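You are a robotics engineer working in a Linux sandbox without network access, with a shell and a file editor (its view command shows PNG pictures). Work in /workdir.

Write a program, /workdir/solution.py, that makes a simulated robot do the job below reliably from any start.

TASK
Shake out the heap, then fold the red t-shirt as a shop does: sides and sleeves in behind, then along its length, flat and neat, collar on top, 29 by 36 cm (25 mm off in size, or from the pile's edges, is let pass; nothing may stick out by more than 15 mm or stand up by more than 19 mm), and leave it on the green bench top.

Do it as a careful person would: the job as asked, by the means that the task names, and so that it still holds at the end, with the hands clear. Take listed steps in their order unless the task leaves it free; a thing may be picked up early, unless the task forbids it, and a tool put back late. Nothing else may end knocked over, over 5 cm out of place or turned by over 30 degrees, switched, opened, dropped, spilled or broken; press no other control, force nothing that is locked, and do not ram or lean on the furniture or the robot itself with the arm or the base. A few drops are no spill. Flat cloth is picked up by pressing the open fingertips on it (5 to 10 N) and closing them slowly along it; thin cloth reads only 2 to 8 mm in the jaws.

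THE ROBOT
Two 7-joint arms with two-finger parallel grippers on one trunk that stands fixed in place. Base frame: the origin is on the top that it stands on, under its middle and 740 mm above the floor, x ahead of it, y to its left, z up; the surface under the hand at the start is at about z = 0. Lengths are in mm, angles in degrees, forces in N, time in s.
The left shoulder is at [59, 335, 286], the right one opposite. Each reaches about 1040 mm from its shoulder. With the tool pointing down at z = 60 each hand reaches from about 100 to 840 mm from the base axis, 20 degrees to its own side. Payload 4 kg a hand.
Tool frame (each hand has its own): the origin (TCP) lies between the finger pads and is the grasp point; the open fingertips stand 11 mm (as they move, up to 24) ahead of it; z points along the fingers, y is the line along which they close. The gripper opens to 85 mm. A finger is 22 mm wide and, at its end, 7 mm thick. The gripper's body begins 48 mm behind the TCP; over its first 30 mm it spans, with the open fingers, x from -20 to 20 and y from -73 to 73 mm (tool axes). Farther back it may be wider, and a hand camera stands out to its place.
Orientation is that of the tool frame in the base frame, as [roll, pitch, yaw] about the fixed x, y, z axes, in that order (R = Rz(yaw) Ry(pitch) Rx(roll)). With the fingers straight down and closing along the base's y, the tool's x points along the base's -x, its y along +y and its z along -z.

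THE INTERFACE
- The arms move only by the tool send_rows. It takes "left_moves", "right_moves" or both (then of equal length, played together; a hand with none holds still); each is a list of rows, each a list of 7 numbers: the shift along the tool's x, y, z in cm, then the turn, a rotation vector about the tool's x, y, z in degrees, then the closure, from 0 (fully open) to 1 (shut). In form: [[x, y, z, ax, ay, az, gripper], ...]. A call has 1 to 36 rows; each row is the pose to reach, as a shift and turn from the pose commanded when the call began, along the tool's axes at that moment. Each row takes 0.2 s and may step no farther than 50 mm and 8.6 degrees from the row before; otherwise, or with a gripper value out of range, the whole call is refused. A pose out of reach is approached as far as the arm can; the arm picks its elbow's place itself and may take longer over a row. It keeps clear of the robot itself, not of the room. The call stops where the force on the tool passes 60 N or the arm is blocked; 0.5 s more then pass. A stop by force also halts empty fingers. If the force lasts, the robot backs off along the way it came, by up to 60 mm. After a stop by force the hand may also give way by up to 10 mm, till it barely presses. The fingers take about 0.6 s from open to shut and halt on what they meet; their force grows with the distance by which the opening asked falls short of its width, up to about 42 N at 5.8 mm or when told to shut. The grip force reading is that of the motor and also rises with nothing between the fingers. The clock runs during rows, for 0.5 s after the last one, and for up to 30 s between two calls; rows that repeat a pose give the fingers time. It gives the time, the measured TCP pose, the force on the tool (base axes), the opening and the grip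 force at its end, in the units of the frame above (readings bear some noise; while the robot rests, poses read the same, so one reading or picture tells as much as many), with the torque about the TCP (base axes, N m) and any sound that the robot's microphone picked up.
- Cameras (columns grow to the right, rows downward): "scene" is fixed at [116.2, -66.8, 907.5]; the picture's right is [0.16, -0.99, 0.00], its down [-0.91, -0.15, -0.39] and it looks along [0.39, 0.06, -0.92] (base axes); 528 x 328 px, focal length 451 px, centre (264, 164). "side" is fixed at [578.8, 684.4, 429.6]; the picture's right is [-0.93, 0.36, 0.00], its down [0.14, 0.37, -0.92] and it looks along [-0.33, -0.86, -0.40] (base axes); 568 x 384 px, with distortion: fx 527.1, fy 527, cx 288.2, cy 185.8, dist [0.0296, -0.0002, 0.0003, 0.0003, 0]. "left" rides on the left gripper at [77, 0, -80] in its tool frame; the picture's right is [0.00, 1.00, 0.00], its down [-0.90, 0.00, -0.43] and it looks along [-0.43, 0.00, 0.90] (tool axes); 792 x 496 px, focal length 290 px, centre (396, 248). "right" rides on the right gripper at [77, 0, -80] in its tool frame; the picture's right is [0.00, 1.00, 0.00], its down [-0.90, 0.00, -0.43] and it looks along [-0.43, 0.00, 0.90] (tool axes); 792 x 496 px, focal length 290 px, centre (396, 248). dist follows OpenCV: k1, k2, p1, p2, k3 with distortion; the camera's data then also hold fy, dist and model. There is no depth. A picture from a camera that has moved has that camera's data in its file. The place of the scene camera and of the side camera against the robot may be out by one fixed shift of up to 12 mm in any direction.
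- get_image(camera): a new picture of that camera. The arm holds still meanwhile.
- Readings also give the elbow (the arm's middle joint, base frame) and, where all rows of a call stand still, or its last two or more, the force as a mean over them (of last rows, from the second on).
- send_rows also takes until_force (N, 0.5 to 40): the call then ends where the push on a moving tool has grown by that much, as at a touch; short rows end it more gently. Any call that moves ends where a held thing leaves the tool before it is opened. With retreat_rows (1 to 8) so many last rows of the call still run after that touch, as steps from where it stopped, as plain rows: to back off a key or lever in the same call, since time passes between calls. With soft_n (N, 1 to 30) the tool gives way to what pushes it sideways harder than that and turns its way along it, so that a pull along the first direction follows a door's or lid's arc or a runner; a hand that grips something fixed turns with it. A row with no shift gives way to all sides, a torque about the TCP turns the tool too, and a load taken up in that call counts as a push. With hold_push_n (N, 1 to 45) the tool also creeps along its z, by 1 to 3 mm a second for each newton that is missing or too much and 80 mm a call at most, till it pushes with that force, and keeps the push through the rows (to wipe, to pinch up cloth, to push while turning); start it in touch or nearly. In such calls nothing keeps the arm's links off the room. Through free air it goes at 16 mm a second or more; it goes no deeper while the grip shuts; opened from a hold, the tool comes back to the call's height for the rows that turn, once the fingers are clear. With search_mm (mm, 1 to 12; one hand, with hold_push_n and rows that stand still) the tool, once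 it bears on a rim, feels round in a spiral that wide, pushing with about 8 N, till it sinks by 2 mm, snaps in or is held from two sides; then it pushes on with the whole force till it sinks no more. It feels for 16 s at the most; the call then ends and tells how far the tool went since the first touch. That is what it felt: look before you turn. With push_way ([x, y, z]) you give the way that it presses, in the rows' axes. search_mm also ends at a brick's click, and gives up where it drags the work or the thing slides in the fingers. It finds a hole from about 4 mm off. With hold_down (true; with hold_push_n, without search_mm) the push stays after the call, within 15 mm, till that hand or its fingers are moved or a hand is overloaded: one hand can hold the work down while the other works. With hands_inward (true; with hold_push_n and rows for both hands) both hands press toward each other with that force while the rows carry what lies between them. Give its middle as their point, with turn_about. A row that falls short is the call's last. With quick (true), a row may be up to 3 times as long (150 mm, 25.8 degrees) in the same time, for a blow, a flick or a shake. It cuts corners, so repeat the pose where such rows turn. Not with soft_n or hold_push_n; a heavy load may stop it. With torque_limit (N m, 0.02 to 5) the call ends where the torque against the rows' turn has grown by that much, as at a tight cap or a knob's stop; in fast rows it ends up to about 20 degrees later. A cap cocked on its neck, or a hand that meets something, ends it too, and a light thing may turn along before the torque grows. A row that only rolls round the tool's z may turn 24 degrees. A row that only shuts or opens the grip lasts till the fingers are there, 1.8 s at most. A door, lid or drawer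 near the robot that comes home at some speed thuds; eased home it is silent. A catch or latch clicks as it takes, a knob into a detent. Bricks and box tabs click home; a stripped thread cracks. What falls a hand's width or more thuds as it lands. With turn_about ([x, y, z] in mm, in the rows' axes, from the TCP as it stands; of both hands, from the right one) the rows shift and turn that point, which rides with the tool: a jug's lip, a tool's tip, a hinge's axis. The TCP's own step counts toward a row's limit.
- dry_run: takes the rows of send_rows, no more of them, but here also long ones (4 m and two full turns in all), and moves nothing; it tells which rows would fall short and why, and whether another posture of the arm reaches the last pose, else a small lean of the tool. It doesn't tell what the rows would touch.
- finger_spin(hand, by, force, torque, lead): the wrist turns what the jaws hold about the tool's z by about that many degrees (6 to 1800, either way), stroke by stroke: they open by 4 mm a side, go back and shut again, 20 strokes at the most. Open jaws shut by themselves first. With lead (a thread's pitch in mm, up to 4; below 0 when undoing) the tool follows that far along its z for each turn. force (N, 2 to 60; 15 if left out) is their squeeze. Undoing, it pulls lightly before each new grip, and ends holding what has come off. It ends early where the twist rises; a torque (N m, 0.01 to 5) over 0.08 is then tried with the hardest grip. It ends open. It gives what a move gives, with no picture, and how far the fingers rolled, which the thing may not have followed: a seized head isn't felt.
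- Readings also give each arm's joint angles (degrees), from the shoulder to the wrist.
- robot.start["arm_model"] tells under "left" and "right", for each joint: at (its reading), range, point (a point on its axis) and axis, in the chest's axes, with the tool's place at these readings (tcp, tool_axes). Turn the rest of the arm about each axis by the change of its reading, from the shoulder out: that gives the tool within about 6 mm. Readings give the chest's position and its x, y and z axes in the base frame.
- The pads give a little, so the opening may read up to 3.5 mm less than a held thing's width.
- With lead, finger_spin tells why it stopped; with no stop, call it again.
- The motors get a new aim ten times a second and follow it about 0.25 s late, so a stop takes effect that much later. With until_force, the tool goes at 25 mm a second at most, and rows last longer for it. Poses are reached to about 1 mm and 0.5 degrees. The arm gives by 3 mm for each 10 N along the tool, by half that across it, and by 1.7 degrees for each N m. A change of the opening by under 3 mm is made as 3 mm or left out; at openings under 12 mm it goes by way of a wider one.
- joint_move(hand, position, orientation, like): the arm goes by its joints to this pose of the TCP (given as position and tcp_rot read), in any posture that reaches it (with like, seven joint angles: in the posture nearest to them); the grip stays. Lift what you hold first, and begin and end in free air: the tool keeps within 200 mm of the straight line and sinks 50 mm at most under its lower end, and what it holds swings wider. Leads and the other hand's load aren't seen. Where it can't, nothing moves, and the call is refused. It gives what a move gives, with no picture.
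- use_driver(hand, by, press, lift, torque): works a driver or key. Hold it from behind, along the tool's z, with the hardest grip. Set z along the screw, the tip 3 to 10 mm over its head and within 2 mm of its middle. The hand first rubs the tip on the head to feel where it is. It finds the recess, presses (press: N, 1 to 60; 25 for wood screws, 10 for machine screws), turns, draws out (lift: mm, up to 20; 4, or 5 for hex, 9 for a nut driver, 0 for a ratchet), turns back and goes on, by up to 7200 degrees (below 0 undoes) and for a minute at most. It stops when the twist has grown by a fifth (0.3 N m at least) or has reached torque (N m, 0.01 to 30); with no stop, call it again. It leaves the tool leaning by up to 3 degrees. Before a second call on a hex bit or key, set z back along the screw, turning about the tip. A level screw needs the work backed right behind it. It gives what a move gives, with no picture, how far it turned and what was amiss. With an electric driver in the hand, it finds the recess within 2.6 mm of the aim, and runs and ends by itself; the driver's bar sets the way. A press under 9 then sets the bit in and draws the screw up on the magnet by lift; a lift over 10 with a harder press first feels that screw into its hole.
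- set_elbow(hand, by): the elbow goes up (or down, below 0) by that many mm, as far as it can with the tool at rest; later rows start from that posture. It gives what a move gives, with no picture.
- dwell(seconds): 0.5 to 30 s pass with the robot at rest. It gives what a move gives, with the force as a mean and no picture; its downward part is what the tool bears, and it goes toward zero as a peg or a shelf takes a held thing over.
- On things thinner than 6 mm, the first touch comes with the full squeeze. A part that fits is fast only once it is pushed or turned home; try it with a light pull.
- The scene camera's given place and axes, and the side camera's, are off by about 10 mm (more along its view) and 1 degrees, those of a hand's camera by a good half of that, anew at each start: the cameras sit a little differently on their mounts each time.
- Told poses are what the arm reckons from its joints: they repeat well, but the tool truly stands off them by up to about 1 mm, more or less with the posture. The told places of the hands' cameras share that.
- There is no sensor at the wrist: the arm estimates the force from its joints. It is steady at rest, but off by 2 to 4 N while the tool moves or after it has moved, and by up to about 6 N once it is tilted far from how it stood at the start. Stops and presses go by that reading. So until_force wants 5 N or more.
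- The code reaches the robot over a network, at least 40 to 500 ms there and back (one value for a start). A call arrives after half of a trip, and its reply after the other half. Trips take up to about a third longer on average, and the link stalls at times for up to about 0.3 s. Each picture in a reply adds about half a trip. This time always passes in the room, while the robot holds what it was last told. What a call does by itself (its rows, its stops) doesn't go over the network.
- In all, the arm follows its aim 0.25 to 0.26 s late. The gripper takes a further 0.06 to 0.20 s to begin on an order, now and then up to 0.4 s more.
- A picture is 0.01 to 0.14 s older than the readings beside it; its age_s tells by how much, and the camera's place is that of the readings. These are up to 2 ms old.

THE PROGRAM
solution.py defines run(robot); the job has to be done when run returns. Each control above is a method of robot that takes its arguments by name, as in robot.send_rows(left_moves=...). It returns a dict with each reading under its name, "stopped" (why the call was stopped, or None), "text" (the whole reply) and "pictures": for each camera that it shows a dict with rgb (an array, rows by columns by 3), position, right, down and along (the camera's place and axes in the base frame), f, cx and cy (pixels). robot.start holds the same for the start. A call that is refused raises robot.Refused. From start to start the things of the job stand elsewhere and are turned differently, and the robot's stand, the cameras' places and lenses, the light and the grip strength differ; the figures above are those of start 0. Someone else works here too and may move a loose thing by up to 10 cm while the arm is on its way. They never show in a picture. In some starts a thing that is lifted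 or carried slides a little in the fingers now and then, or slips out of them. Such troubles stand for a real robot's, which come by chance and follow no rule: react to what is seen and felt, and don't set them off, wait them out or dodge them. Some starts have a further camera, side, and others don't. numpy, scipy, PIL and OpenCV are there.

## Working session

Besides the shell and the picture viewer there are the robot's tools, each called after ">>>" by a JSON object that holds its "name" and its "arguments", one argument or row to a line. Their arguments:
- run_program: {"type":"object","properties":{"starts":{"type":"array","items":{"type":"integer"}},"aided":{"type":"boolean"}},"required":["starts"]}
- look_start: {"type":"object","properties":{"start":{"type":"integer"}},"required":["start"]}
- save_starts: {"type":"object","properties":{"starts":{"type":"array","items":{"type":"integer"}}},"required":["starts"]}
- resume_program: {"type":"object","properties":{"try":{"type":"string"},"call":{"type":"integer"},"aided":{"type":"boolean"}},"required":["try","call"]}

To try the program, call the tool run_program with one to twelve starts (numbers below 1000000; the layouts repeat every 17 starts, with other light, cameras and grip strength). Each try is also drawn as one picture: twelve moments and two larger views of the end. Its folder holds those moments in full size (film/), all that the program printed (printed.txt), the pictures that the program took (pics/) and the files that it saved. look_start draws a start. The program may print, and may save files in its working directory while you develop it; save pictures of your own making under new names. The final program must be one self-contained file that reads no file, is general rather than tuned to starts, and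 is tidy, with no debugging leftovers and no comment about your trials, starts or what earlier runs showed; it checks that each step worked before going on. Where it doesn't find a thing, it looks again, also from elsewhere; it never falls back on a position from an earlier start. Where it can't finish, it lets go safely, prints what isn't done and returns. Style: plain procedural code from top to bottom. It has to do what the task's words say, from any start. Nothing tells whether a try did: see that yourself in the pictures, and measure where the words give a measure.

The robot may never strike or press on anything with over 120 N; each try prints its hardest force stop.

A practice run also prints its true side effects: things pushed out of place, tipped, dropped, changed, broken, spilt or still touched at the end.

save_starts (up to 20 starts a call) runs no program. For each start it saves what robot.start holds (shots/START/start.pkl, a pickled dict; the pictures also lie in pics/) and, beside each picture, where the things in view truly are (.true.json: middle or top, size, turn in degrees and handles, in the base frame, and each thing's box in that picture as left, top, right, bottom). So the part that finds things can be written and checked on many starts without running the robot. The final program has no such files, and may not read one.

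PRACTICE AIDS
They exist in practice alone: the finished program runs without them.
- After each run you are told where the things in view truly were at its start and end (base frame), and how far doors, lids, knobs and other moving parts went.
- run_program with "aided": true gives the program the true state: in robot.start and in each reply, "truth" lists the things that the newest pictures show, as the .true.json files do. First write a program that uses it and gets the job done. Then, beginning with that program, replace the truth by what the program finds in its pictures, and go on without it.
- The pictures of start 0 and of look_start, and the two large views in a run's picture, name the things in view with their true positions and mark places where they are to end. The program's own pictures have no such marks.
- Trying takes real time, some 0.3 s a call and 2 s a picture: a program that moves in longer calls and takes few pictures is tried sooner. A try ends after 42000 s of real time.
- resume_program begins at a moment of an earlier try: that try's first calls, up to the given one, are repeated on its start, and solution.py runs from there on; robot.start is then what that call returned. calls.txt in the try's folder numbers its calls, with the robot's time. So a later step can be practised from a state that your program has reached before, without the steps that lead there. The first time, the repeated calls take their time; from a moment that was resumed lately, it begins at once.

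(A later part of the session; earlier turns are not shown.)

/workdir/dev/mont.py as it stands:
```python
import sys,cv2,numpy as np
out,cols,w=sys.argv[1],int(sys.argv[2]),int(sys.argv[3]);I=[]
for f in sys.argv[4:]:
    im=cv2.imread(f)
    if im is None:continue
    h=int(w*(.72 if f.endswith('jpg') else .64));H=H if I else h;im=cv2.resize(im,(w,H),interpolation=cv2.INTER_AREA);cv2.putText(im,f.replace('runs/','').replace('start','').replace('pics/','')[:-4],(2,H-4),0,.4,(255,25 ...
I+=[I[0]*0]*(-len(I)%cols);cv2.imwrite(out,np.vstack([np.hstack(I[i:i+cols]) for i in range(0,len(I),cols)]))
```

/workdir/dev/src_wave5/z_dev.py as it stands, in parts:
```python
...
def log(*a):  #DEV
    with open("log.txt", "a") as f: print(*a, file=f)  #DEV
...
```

View /workdir/v/piles.png

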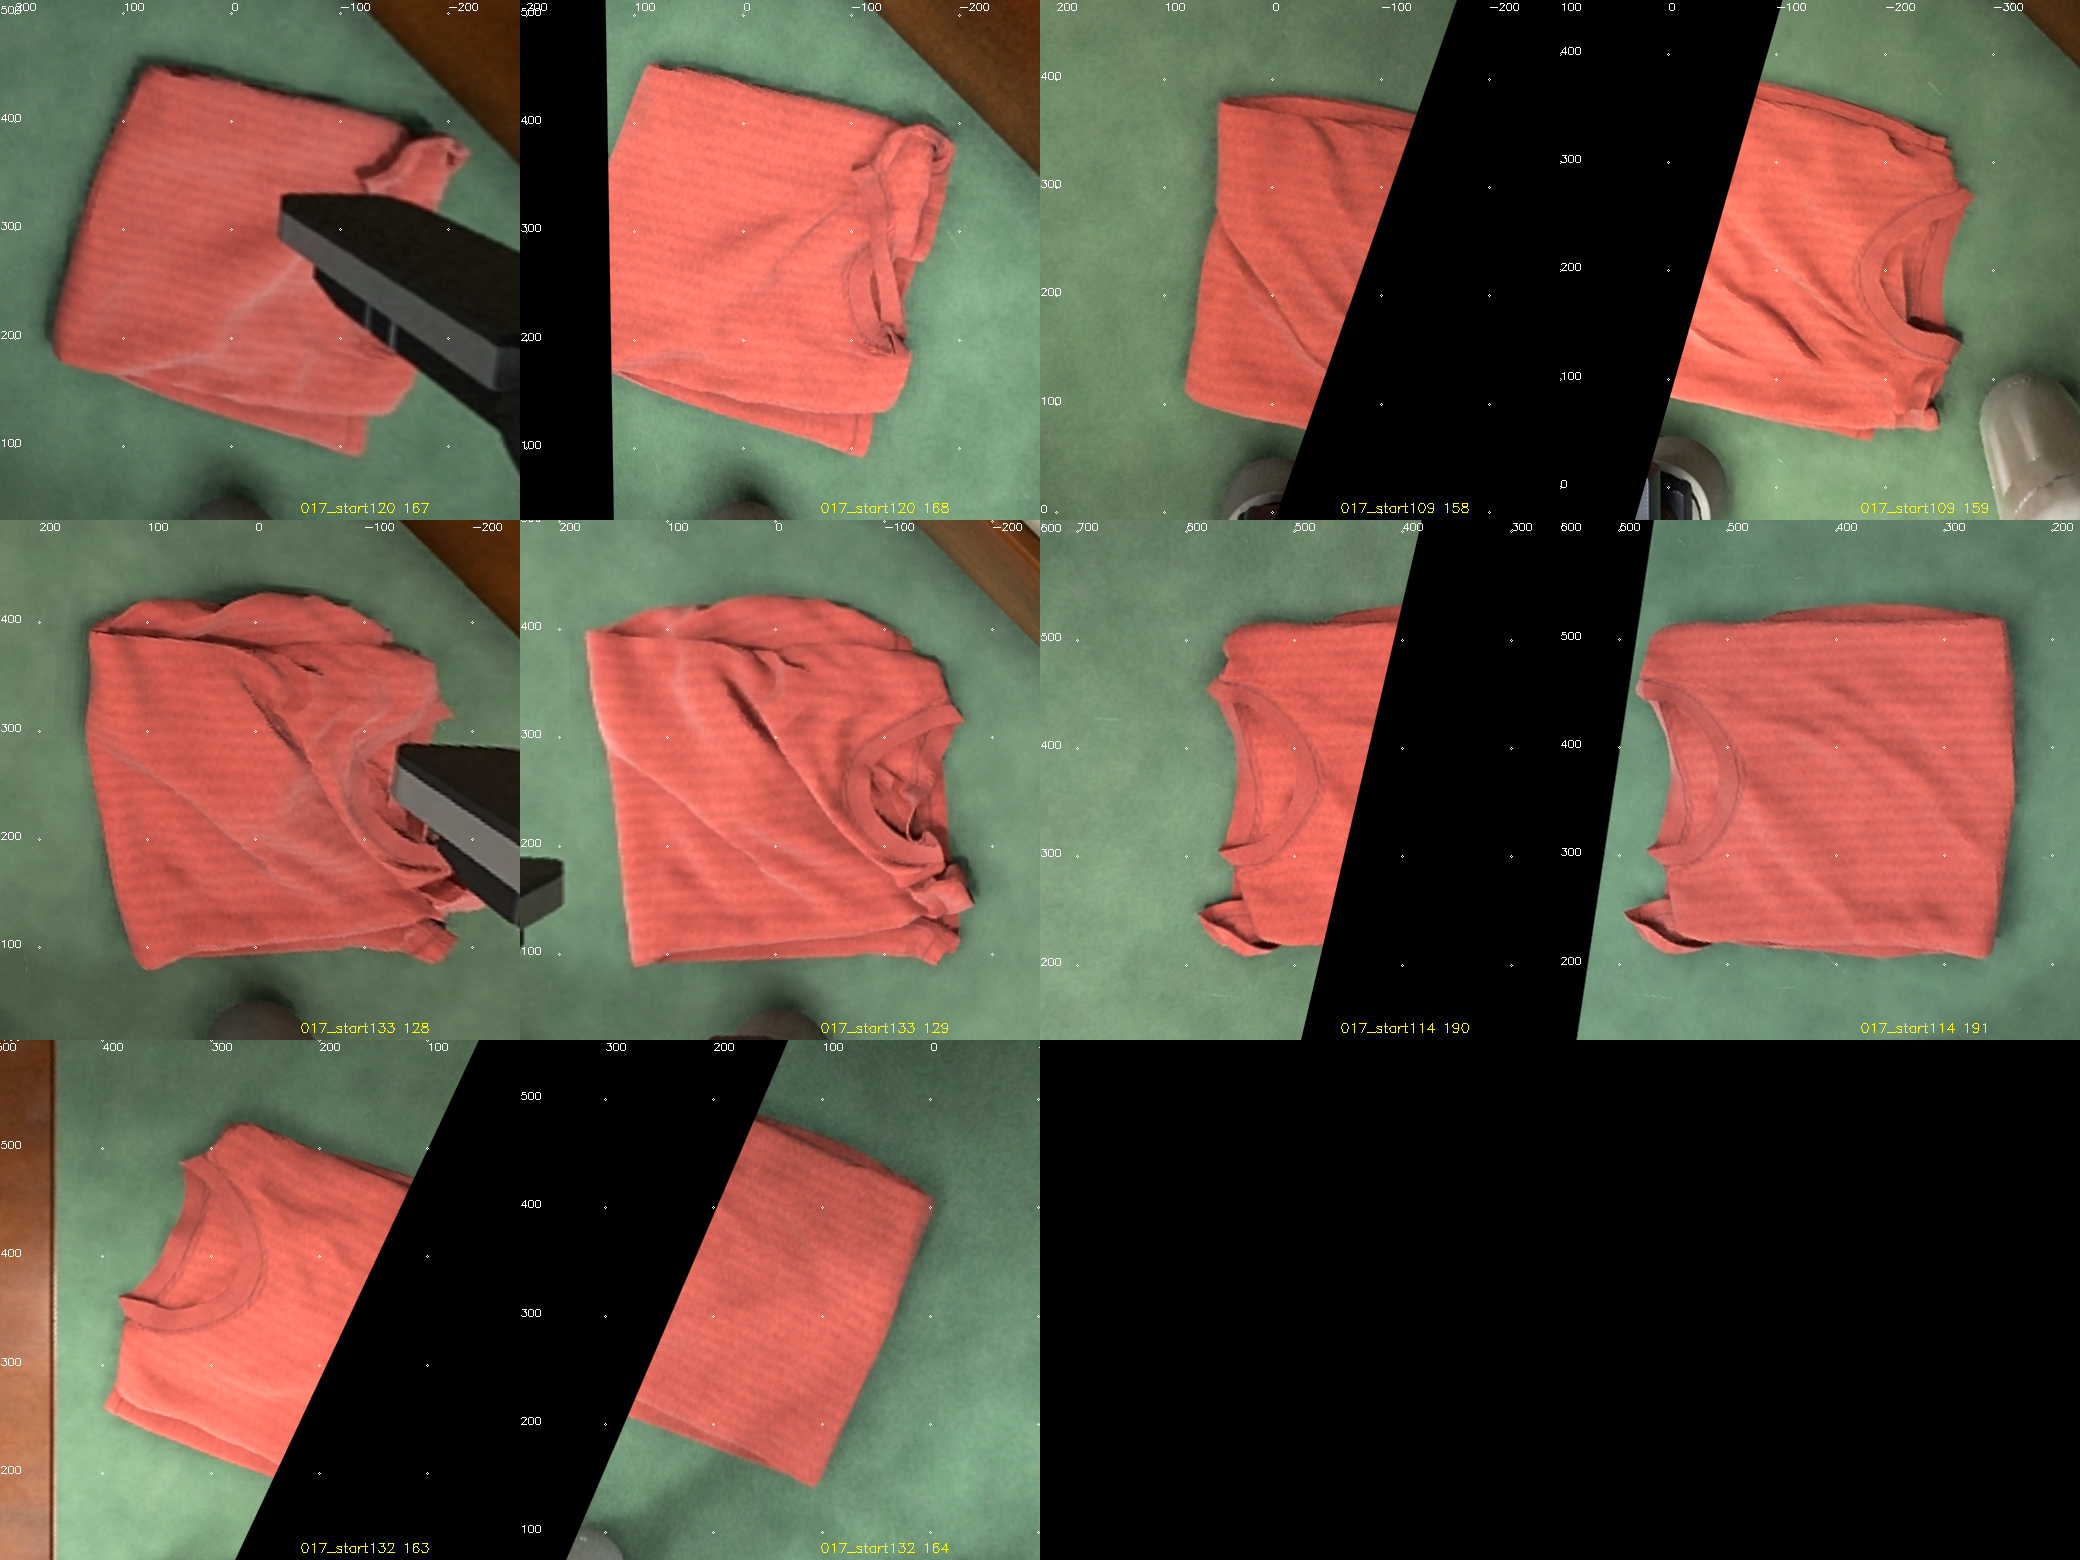

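View /workdir/v/a.png

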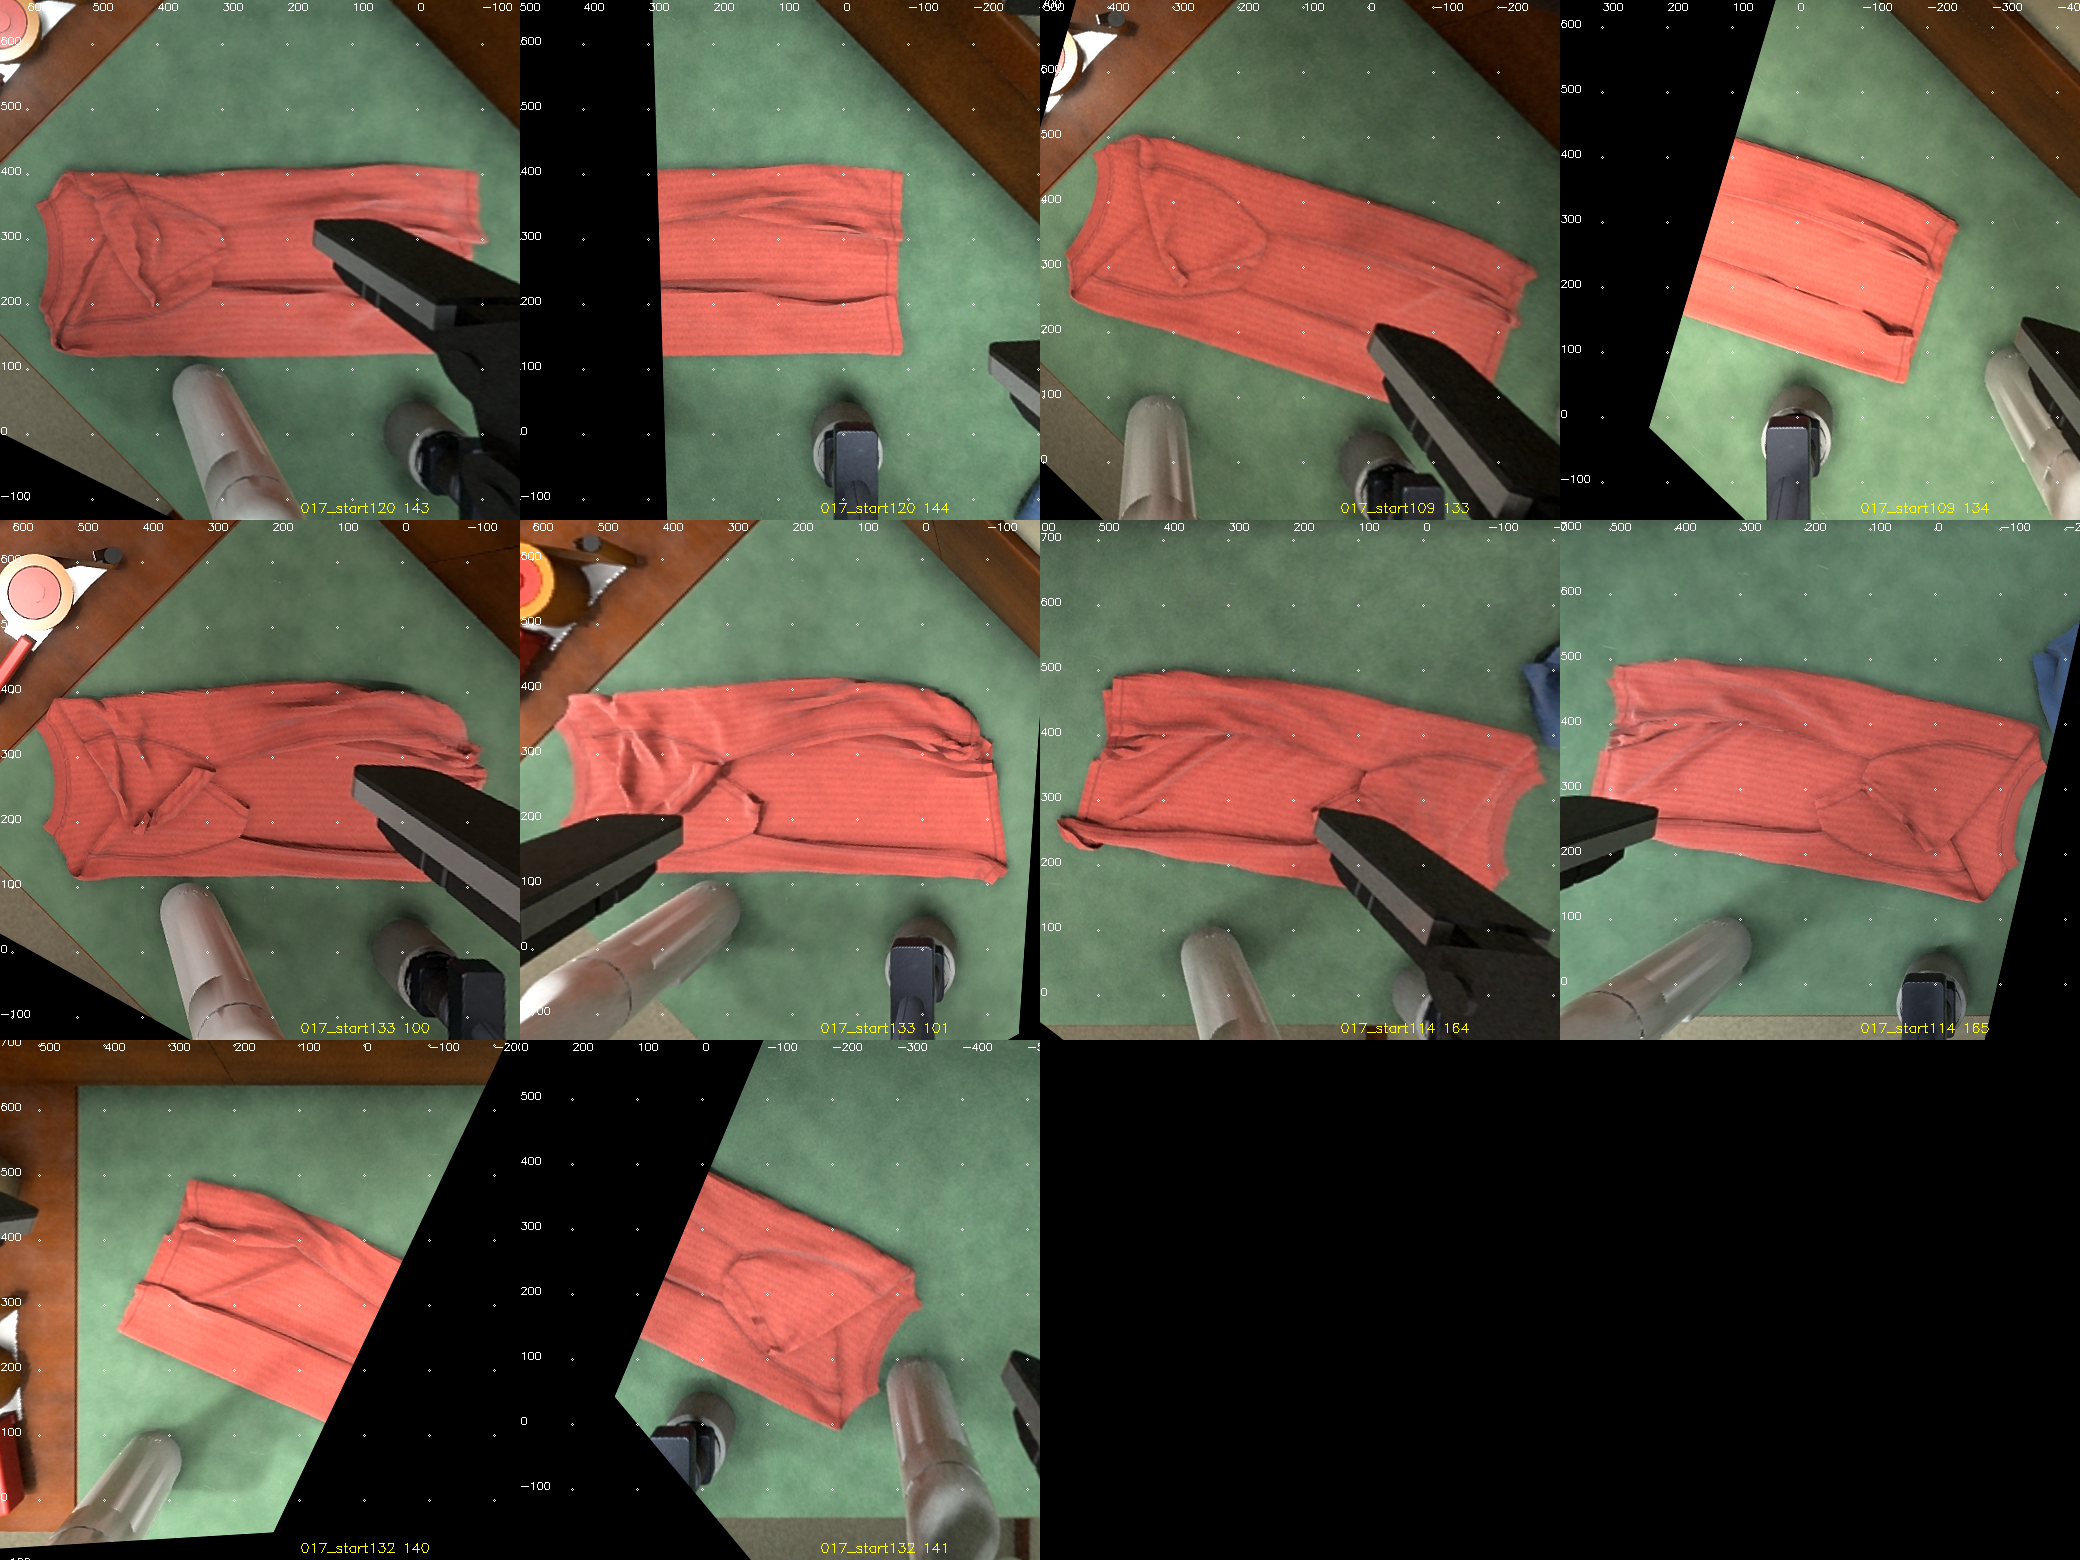

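```bash
cd /workdir && R=runs/017_start120; awk '/^strip/{f=1} f' $R/log.txt | grep -v '^    TS' | cut -c1-230 | head -60; python3 dev/mont.py v/b.png 4 480 $R/pics/148_left.png $R/pics/149_right.png $R/pics/154_side.png $R/pics/155_scene.png $R/pics/157_side.png $R/pics/159_side.png $R/pics/169_side.png $R/pics/170_scene.png $(ls $R/s*.jpg | tail -2)
```

```text
strip [678, 289] [13, 3] [6, 3] widths [284, 280, 277, 288, 289, 288, 288, 288, 284]
choose of 32 [(1, 8, 1)] left joint 4 4 row 16 at [151, 543, 0, -1, 42, 6, 7]
#reach:970 rows 14 clock 360.2 dt 6.9 real 33 miss 11  
    text []
    l [151, 543, 110, -1, 42, 6, 7] F [0.4, 0.7, 1.1] w 42.0 q [-55, 7, 0, 140, 16, 34, 42]
    r [369, 548, 121, 96, 42, 1, 19] F [-0.6, -0.5, 4.5] w 42.0 q [63, 81, 10, 5, -36, 58, 40]
    T [[340, -84, 11], [189, -76, 7], [323, 461, 14], [233, 418, 29]] [283, 569, 2] 0.53 42.0
unmoved left 0 0 4430
unmoved right 7 0 4374
risk 1 strain 7.2 left joint 4 4 row 3 at [151, 543, 10, -1, 42, 6, 7]; right joint 4 3 row 1 at [371, 547, 54, 96, 42, 1, 19]
#pinch:1004 rows 13 clock 369.9 dt 9.7 real 325 miss 11  
    text []
    l [151, 527, 16, -1, 0, 6, 7] F [0.3, 0.7, 0.8] w 4.4 q [-54, 29, 0, 141, 22, 20, 35]
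    r [370, 546, 16, 96, 0, 1, 19] F [-1.1, 0.2, 5.3] w 3.2 q [63, 87, 7, 11, -37, 49, 47]
    T [[340, -84, 11], [189, -76, 7], [325, 462, 14], [234, 420, 29]] [285, 554, 15] 0.52 42.0
#fold_length:1343 rows 20 clock 375.2 dt 5.3 real 235 miss 4  
    l [160, -80, 21, 0, 0, -1, 3] F [0.3, 1.5, 3.4] w 4.8 q [61, 39, -19, 110, 17, 33, -90]
    r [380, -74, 21, 96, 0, 10, 3] F [-2.6, 1.6, 5.3] w 3.2 q [40, 35, 10, 118, -27, 27, 88]
    T [[315, -163, 11], [162, -115, 7], [331, -80, 16], [284, -25, 5]] [295, -59, 31] 0.26 62.0
#fold_length:1344 rows 9 clock 377.8 dt 2.6 real 108 miss 5  
    l [161, -140, 110, 0, 42, -1, 1] F [-0.6, -0.2, 0.0] w 42.0 q [64, 35, -20, 94, 13, 52, -88]
    r [381, -134, 110, 96, 42, 10, 3] F [0.7, 0.6, -0.3] w 42.0 q [67, 22, 37, 123, -10, 34, 71]
    T [[318, -169, 10], [160, -115, 6], [331, -82, 23], [285, -27, 5]] [288, -96, 33] 0.26 57.0
pat [[190, -107], [395, -73]] 0
#pat:1328 rows 7 clock 380.7 dt 2.9 real 62 miss 6  
    l [190, -107, 60, 0, 42, -1, 1] F [-0.8, 0.0, 0.5] w 42.0 q [59, 38, -19, 102, 16, 42, -86]
    r [395, -73, 60, 96, 42, 10, 3] F [1.7, 0.1, -0.1] w 42.0 q [51, 32, 22, 115, -27, 34, 86]
    T [[316, -172, 10], [159, -115, 6], [330, -86, 23], [285, -30, 5]] [281, -108, 29] 0.26 49.0
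pat [[145, -78], [350, -104]] 0
#pat:1328 rows 6 clock 383.0 dt 2.3 real 42 miss 5  
    l [145, -78, 60, 0, 42, -1, 1] F [0.5, 0.3, -0.3] w 42.0 q [64, 34, -18, 110, 14, 38, -91]
    r [350, -104, 60, 96, 42, 10, 3] F [-0.1, -1.7, -0.9] w 42.0 q [47, 28, 21, 124, -33, 31, 95]
    T [[316, -178, 12], [158, -118, 6], [329, -91, 19], [285, -35, 5]] [281, -115, 26] 0.27 51.0
pat [[146, 5], [390, 10]] 0
#pat:1328 rows 7 clock 385.5 dt 2.5 real 41 miss 5  
    l [146, 5, 60, 0, 42, -1, 1] F [-0.4, -0.2, 0.1] w 42.0 q [58, 27, -20, 125, 16, 30, -90]
    r [390, 10, 60, 96, 42, 10, 3] F [-0.1, -0.2, 2.2] w 42.0 q [53, 37, 20, 105, -34, 42, 85]
    T [[316, -178, 12], [158, -118, 6], [329, -91, 19], [285, -35, 5]] [281, -115, 26] 0.26 51.0
pat [[144, 88], [388, 93]] 0
#pat:1328 rows 6 clock 387.9 dt 2.4 real 43 miss 7  
    l [144, 88, 60, 0, 42, -1, 1] F [0.2, -0.1, 0.8] w 42.0 q [52, 21, -20, 139, 15, 22, -85]
    r [388, 93, 60, 96, 42, 10, 3] F [0.0, -0.5, 0.2] w 42.0 q [59, 42, 20, 94, -32, 46, 74]
    T [[316, -178, 12], [158, -118, 6], [329, -91, 19], [285, -35, 5]] [281, -115, 26] 0.26 51.0
pat [[143, 172], [387, 177]] 0
#pat:1328 rows 7 clock 390.4 dt 2.5 real 18 miss 8  
    l [143, 172, 60, 0, 42, -1, 1] F [-0.3, -0.1, 0.3] w 42.0 q [41, 22, -24, 138, 12, 35, -76]
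    r [387, 177, 60, 96, 42, 10, 3] F [-0.1, -0.7, 1.9] w 42.0 q [65, 49, 23, 79, -33, 54, 65]
    T [[316, -178, 12], [158, -118, 6], [329, -91, 19], [285, -35, 5]] [281, -115, 26] 0.26 51.0
choose of 4 [(2, 0, 0)] 
#travel:900 rows 14 clock 394.5 dt 4.1 real 13 miss 5  
    l [515, 270, 450, 90, 85, 0, 0] F [0.4, 1.1, 0.5] w 85.2 q [6, 17, -1, 57, 0, 100, -97]
    r [361, -87, 446, 90, 85, -1, -1] F [0.4, -1.1, 0.5] w 83.2 q [70, 8, 35, 71, -2, 98, 54]
    T [[316, -178, 12], [158, -118, 6], [329, -91, 19], [285, -35, 5]] [281, -115, 26] 0.26 51.0
===== {'folds': 2, 'hangs': 3, 'stuck': 0} 394.5
pile [318, 300] [2, 1] [12, 2] widths [288, 297, 301, 303]
```

View /workdir/v/b.png

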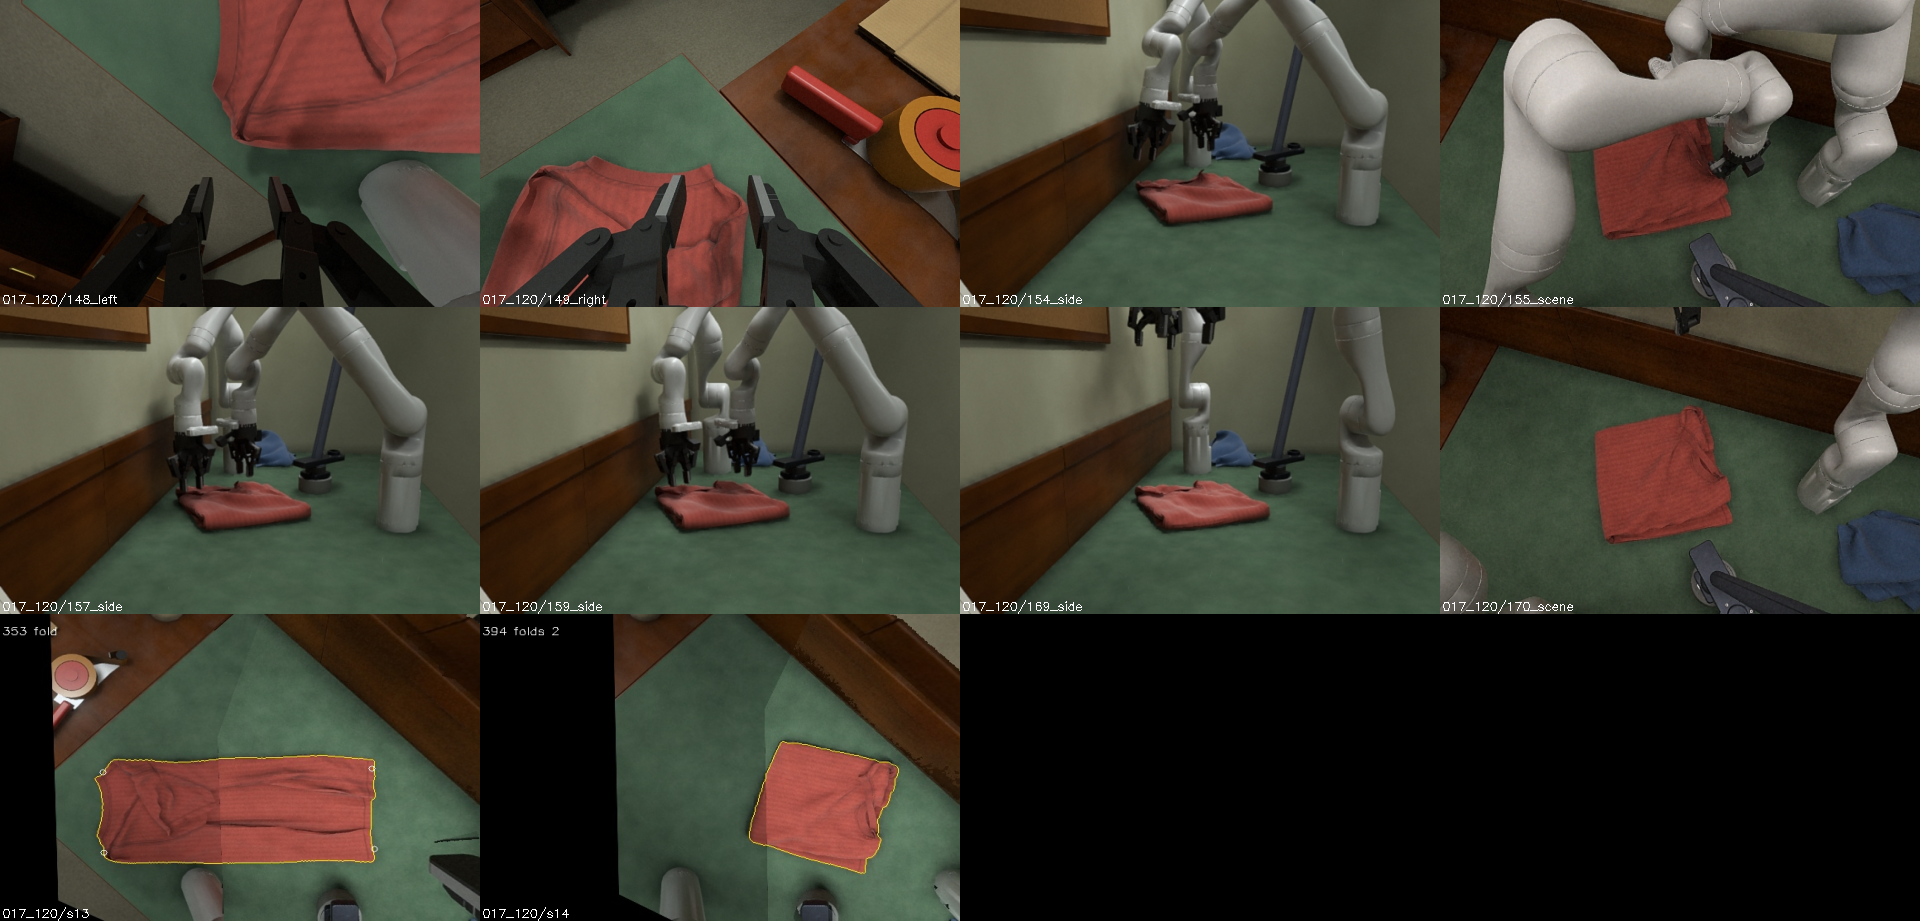

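```bash
cd /workdir && for R in runs/017_start{109,133,114,132} runs/016_start{34,40}; do echo "## $R"; awk '/^strip/{f=1} f' $R/log.txt | grep -vE '^    (TS|text)|^unmoved|^risk [0-9] ' | cut -c1-130 | awk '/^pat/{n++} n<1' | sed -n '2p;7,18p'; grep '^    T ' $R/log.txt | tail -7 | cut -c1-130 | sed -n '2,3p;7p'; done
```

```text
## runs/017_start109
choose of 32 [(20, 4, 1)] 
#pinch:1004 rows 12 clock 348.5 dt 9.5 real 309 miss 2  
    l [482, 365, 16, -18, 0, 0, 1] F [0.5, -0.1, 0.8] w 3.7 q [-16, 40, -17, 109, 20, 34, 4]
    r [271, 441, 16, 84, 0, 2, 3] F [0.7, -0.1, -0.9] w 4.3 q [78, 70, 17, 39, -24, 55, 20]
    T [[233, -205, 18], [132, -168, 7], [408, 305, 6], [307, 302, 26]] [396, 412, 13] 0.53 40.0
#fold_length:1343 rows 18 clock 353.0 dt 4.5 real 182 miss 2  
    l [292, -236, 21, -18, 0, 1, -1] F [0.7, 0.4, 2.4] w 4.0 q [61, 57, -16, 66, 17, 59, -61]
    r [83, -161, 21, 81, 0, 0, 5] F [-0.1, 2.5, 2.5] w 4.3 q [89, 31, 17, 139, -20, 31, 27]
    T [[238, -227, 9], [127, -194, 5], [248, -175, 14], [232, -33, 9]] [204, -192, 33] 0.25 49.0
#fold_length:1344 rows 9 clock 355.6 dt 2.6 real 94 miss 2  
    l [273, -293, 110, -18, 42, 1, -1] F [1.0, -0.4, 0.2] w 41.9 q [66, 59, -16, 45, 15, 78, -60]
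    r [65, -218, 110, 80, 42, 0, 5] F [-1.0, 0.9, -0.8] w 42.5 q [102, 13, 26, 140, -8, 52, 11]
    T [[239, -227, 10], [126, -190, 6], [249, -175, 15], [232, -33, 9]] [194, -249, 2] 0.27 49.0
    T [[239, -228, 10], [126, -191, 7], [249, -176, 15], [232, -34, 9]] [195, -250, 2] 0.28 47.0
    T [[239, -228, 9], [126, -191, 7], [249, -176, 15], [232, -34, 9]] [195, -252, 2] 0.28 47.0
    T [[239, -228, 10], [126, -191, 7], [249, -176, 15], [232, -35, 9]] [195, -252, 2] 0.28 42.0
## runs/017_start133
choose of 32 [(1, 47, 11), (15, 152, 38), (3, 132, 32), (13, 60, 15), (28, 22, 3), (20, 61, 14), (23, 144, 30), (31, 128, 29)] rig
#pinch:1004 rows 12 clock 275.2 dt 9.8 real 277 miss 1  
    l [363, 517, 16, -9, 0, 0, 2] F [-0.4, 0.1, -2.0] w 0.0 q [-27, 34, 5, 122, -2, 26, 42]
    r [138, 496, 16, -67, 0, 11, 17] F [-0.6, -2.6, -2.8] w 2.9 q [64, 73, -36, 51, 16, 32, -146]
    T [[329, -85, 11], [124, -117, 22], [291, 388, 8], [204, 412, 37]] [260, 534, 2] 0.53 42.0
#pinch:1004 rows 12 clock 278.9 dt 3.7 real 119 miss 2  
    l [363, 517, 14, -9, 0, 0, 2] F [-1.5, 0.6, 0.8] w 1.2 q [-28, 34, 4, 122, -2, 26, 42]
    T [[337, -83, 11], [125, -117, 22], [290, 391, 8], [204, 416, 36]] [260, 537, 3] 0.54 41.0
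#fold_length:1343 rows 22 clock 284.2 dt 5.3 real 184 miss 3  
    l [359, -126, 21, 5, 0, -2, 17] F [-1.4, 0.6, 1.6] w 1.2 q [48, 49, 0, 86, -18, 47, -42]
    r [139, -87, 21, -95, 0, 1, 19] F [0.0, 1.1, 0.2] w 2.9 q [31, 37, -29, 130, 2, 28, -154]
    T [[366, -124, 2], [116, -156, 24], [286, -35, 16], [234, 29, 29]] [253, -83, 40] 0.28 62.0
#fold_length:1344 rows 9 clock 287.7 dt 3.5 real 111 miss 3  
    T [[364, -125, 2], [116, -158, 22], [287, -33, 12], [233, 28, 30]] [254, -143, 21] 0.29 55.0
    T [[365, -126, 2], [115, -159, 22], [287, -34, 12], [233, 28, 30]] [253, -142, 23] 0.29 55.0
    T [[365, -126, 2], [115, -159, 22], [287, -33, 13], [233, 28, 30]] [254, -142, 23] 0.29 46.0
## runs/017_start114
choose of 32 [(26, 0, 0)] 
#pinch:1004 rows 12 clock 377.5 dt 4.9 real 171 miss 1  
    l [161, -59, 16, -11, 0, 0, 0] F [-0.4, 0.3, -1.6] w 0.0 q [54, 41, -31, 114, 37, 35, -99]
    r [378, -126, 16, -11, 0, 0, 0] F [0.3, 0.7, 2.1] w 4.4 q [37, 35, 6, 119, -8, 26, -36]
    T [[268, 558, 22], [425, 483, 7], [222, -15, 22], [327, 36, 14]] [275, -127, 8] 0.53 35.0
#pinch:1004 rows 12 clock 381.4 dt 3.9 real 148 miss 2  
    l [161, -59, 14, -11, 0, 0, 0] F [1.9, -0.6, -1.4] w 2.0 q [54, 42, -32, 113, 37, 35, -99]
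    T [[265, 555, 21], [425, 483, 7], [222, -15, 22], [327, 35, 14]] [273, -109, 20] 0.52 42.0
#fold_length:1343 rows 18 clock 385.8 dt 4.4 real 146 miss 2  
    l [258, 511, 21, -11, 0, 0, 0] F [1.4, -0.7, 2.0] w 2.0 q [-66, 32, -31, 138, 47, 21, 4]
    r [485, 493, 21, -11, 0, 0, 0] F [-0.5, -1.3, 2.8] w 4.0 q [65, 76, 7, 36, -12, 25, -68]
    T [[258, 569, 21], [437, 521, 8], [317, 431, 6], [401, 380, 13]] [380, 496, 33] 0.28 43.0
#fold_length:1344 rows 9 clock 388.4 dt 2.6 real 92 miss 17  
    T [[249, 579, 23], [433, 536, 8], [320, 440, 6], [405, 393, 14]] [383, 554, 2] 0.29 44.0
    T [[249, 579, 23], [433, 537, 8], [320, 441, 6], [405, 394, 14]] [382, 554, 2] 0.29 44.0
    T [[248, 578, 23], [433, 537, 8], [320, 441, 6], [405, 394, 14]] [382, 554, 2] 0.29 41.0
## runs/017_start132
choose of 32 [(26, 4, 0)] left joint 4 4 row 30 at [197, 167, 88, -26, 0, -1, -3]
risk 20 strain 1.6 left room -2 row 3 at [26, -208, 0, -29, 42, -5, -8]; right joint 4 3 row 8 at [225, -297, 0, -23, 0, 10, -1]
#pinch:1004 rows 12 clock 408.3 dt 5.3 real 124 miss 3  
    l [34, -194, 16, -29, 0, -5, -8] F [0.8, -0.9, -0.5] w 3.3 q [103, 44, 8, 95, 5, 37, -72]
    r [225, -297, 16, -23, 0, 10, -1] F [0.0, 0.4, -0.8] w 3.3 q [13, 32, 20, 141, -32, 30, 13]
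    T [[321, 349, 5], [438, 262, 16], [122, -135, 20], [219, -199, 6]] [139, -284, 15] 0.53 33.0
#fold_length:1343 rows 18 clock 413.2 dt 4.9 real 177 miss 7  
    l [280, 349, 21, -26, 0, -1, -2] F [0.3, -0.4, 0.0] w 3.3 q [3, 27, 11, 140, -17, 20, 50]
    r [484, 269, 21, -24, 0, 0, 1] F [0.0, -0.2, 0.1] w 3.3 q [61, 70, 26, 35, -27, 72, -70]
    T [[324, 368, 5], [450, 279, 13], [320, 190, 12], [414, 230, 27]] [399, 278, 28] 0.27 49.0
#fold_length:1344 rows 9 clock 416.1 dt 2.9 real 100 miss 7  
    l [312, 403, 112, -26, 42, -1, -1] F [0.3, -0.3, -0.8] w 42.5 q [-5, 10, 15, 135, -7, 35, 52]
    r [509, 323, 110, -25, 42, 0, 1] F [1.2, 0.9, -0.8] w 42.2 q [62, 64, 26, 34, -27, 66, -71]
    T [[324, 368, 5], [452, 278, 13], [320, 189, 12], [413, 230, 26]] [419, 335, 13] 0.28 42.0
    T [[324, 368, 5], [451, 279, 13], [320, 190, 12], [413, 231, 26]] [420, 338, 13] 0.28 41.0
    T [[324, 368, 5], [452, 279, 13], [320, 190, 12], [413, 231, 26]] [421, 338, 12] 0.29 35.0
## runs/016_start34
choose of 32 [(16, 0, 0)] 
#pinch:997 rows 12 clock 317.5 dt 10.5 real 280 miss 3  
    l [380, 158, 18, 9, 0, 0, 0] F [-1.3, -0.6, 0.4] w 0.0 q [35, 34, 10, 122, -14, 26, -23]
    r [168, 112, 18, 9, 0, 0, 0] F [0.5, -1.0, 0.7] w 4.3 q [54, 46, -35, 103, 38, 43, -101]
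    T [[430, -468, 26], [311, -473, 21], [336, 76, 7], [237, 34, 20]] [275, 164, 2] 0.53 37.0
#pinch:997 rows 12 clock 321.5 dt 4.0 real 111 miss 1  
    l [380, 158, 17, 9, 0, 0, 0] F [-0.3, -0.2, -0.2] w 0.0 q [35, 34, 10, 122, -14, 25, -23]
    T [[431, -468, 25], [311, -473, 21], [336, 77, 7], [237, 34, 20]] [273, 166, 2] 0.53 37.0
#pinch:997 rows 13 clock 329.8 dt 8.3 real 242 miss 2  
    l [380, 158, 15, 9, 0, 0, 0] F [-0.9, -2.0, 0.5] w 3.5 q [37, 34, 12, 122, -16, 25, -21]
    T [[450, -462, 20], [310, -471, 21], [336, 80, 7], [237, 35, 20]] [279, 158, 15] 0.53 37.0
#fold_length:1344 rows 15 clock 334.7 dt 4.9 real 163 miss 2  
    l [466, -405, 88, 9, 0, 0, 0] F [-1.0, -1.3, -0.7] w 3.1 q [65, 66, 16, 37, -18, 52, -63]
    T [[449, -469, 12], [317, -473, 10], [407, -400, 15], [331, -336, 5]] [383, -499, 3] 0.29 44.0
    T [[449, -469, 12], [317, -473, 10], [407, -400, 15], [331, -336, 5]] [383, -499, 4] 0.29 44.0
    T [[449, -469, 12], [317, -473, 10], [407, -400, 15], [331, -336, 5]] [384, -498, 2] 0.29 38.0
## runs/016_start40
choose of 32 [(16, 0, 0)] 
#pinch:997 rows 12 clock 226.9 dt 4.3 real 93 miss 4  
    l [323, 204, 18, 16, 0, -1, 0] F [1.0, -1.0, 0.1] w 2.7 q [40, 30, 20, 136, -33, 19, -7]
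    r [123, 133, 18, 16, 0, 0, 0] F [-1.4, -0.8, 0.1] w 3.0 q [58, 49, -39, 101, 42, 46, -101]
    T [[425, -416, 10], [337, -444, 7], [299, 120, 5], [220, 34, 16]] [250, 184, 21] 0.51 37.0
#fold_length:1344 rows 15 clock 231.4 dt 4.5 real 127 miss 2  
    l [477, -353, 88, 16, 0, 0, 0] F [0.0, -2.4, -0.6] w 2.7 q [66, 66, 30, 36, -31, 64, -64]
    r [271, -402, 88, 16, 0, 0, 0] F [-0.3, 0.0, 0.4] w 3.0 q [-70, 27, -66, 138, 39, 41, -10]
    T [[430, -419, 10], [337, -448, 7], [417, -337, 13], [331, -223, 11]] [403, -364, 90] 0.27 106.0
hem slid [4, -1]
#fold_length:1350 rows 4 clock 233.7 dt 2.3 real 72 miss 2  
    l [488, -390, 21, 16, 0, 0, 0] F [1.1, -1.7, -2.3] w 2.7 q [66, 72, 28, 36, -33, 51, -63]
    r [284, -444, 21, 16, 0, 0, 0] F [-2.1, -0.8, 1.5] w 3.4 q [-61, 37, -46, 138, 58, 31, -18]
    T [[434, -433, 9], [346, -463, 6], [423, -368, 16], [338, -250, 11]] [422, -461, 16] 0.27 46.0
    T [[434, -433, 9], [346, -463, 6], [423, -369, 15], [338, -250, 11]] [422, -461, 16] 0.27 46.0
    T [[434, -434, 9], [346, -463, 6], [423, -368, 15], [338, -250, 11]] [423, -461, 15] 0.27 44.0
```

```bash
cd /workdir && cat > dev/prof.py <<'E'
import sys,re,collections
T=collections.defaultdict(lambda:[0,0,0,0])
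for r in sys.argv[1:]:
    for l in open(r+'/log.txt'):
        m=re.match(r'#(\S+) rows (\d+) clock \S+ dt (\S+) real (\d+)',l)
        if m:
            t=T[m[1]];t[0]+=1;t[1]+=int(m[2])*.2+.5;t[2]+=float(m[3]);t[3]+=int(m[4])
n=len(sys.argv)-1
for k,t in sorted(T.items(),key=lambda a:-a[1][3]):print(f'{k:24s} n {t[0]/n:5.1f} rows_s {t[1]/n:6.1f} dt {t[2]/n:6.1f} real {t[3]/n:6.0f}')
print([round(sum(t[i] for t in T.values())/n) for i in range(4)])
E
python3 dev/prof.py runs/017_start*
```

```text
pinch:1004               n   9.0 rows_s   26.7 dt   74.5 real   2706
take_tail:1194           n   3.7 rows_s   21.9 dt   24.4 real   1013
travel:900               n   9.8 rows_s   27.5 dt   66.5 real    824
take_tail:1199           n   3.5 rows_s   15.7 dt   20.4 real    793
reach:970                n   8.7 rows_s   23.3 dt   55.9 real    760
lay_down:1046            n   3.2 rows_s   20.6 dt   24.2 real    745
shake:1013               n   7.2 rows_s   16.6 dt   20.7 real    680
stretch:1025             n  12.8 rows_s    9.0 dt   13.2 real    413
shake_out:1222           n   1.5 rows_s    6.0 dt    9.0 real    297
hang_by_side:1266        n   2.0 rows_s    7.3 dt    8.2 real    250
pat:1328                 n   4.2 rows_s    7.6 dt   10.9 real    190
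trials:1492              n   1.0 rows_s    5.0 dt    6.1 real    165
fold_length:1343         n   0.8 rows_s    3.6 dt    4.1 real    154
trials:1494              n   0.8 rows_s    3.5 dt    4.9 real    136
shake_out:1229           n   2.0 rows_s    2.2 dt    3.5 real    131
fold_side:1301           n   0.8 rows_s    2.9 dt    3.1 real    116
lay_down:1043            n   3.0 rows_s    2.4 dt    3.4 real    100
trials:1491              n   1.0 rows_s    3.3 dt    3.7 real     90
fold_length:1344         n   0.8 rows_s    1.9 dt    2.4 real     84
fold_side:1302           n   0.8 rows_s    2.1 dt    2.4 real     78
survey:594               n   3.0 rows_s   10.3 dt   15.9 real     46
trials:1498              n   0.2 rows_s    0.7 dt    1.4 real     38
let_go:1063              n   0.5 rows_s    0.7 dt    0.8 real     17
let_go:1065              n   0.5 rows_s    0.5 dt    0.6 real     10
[81, 221, 380, 9836]
```

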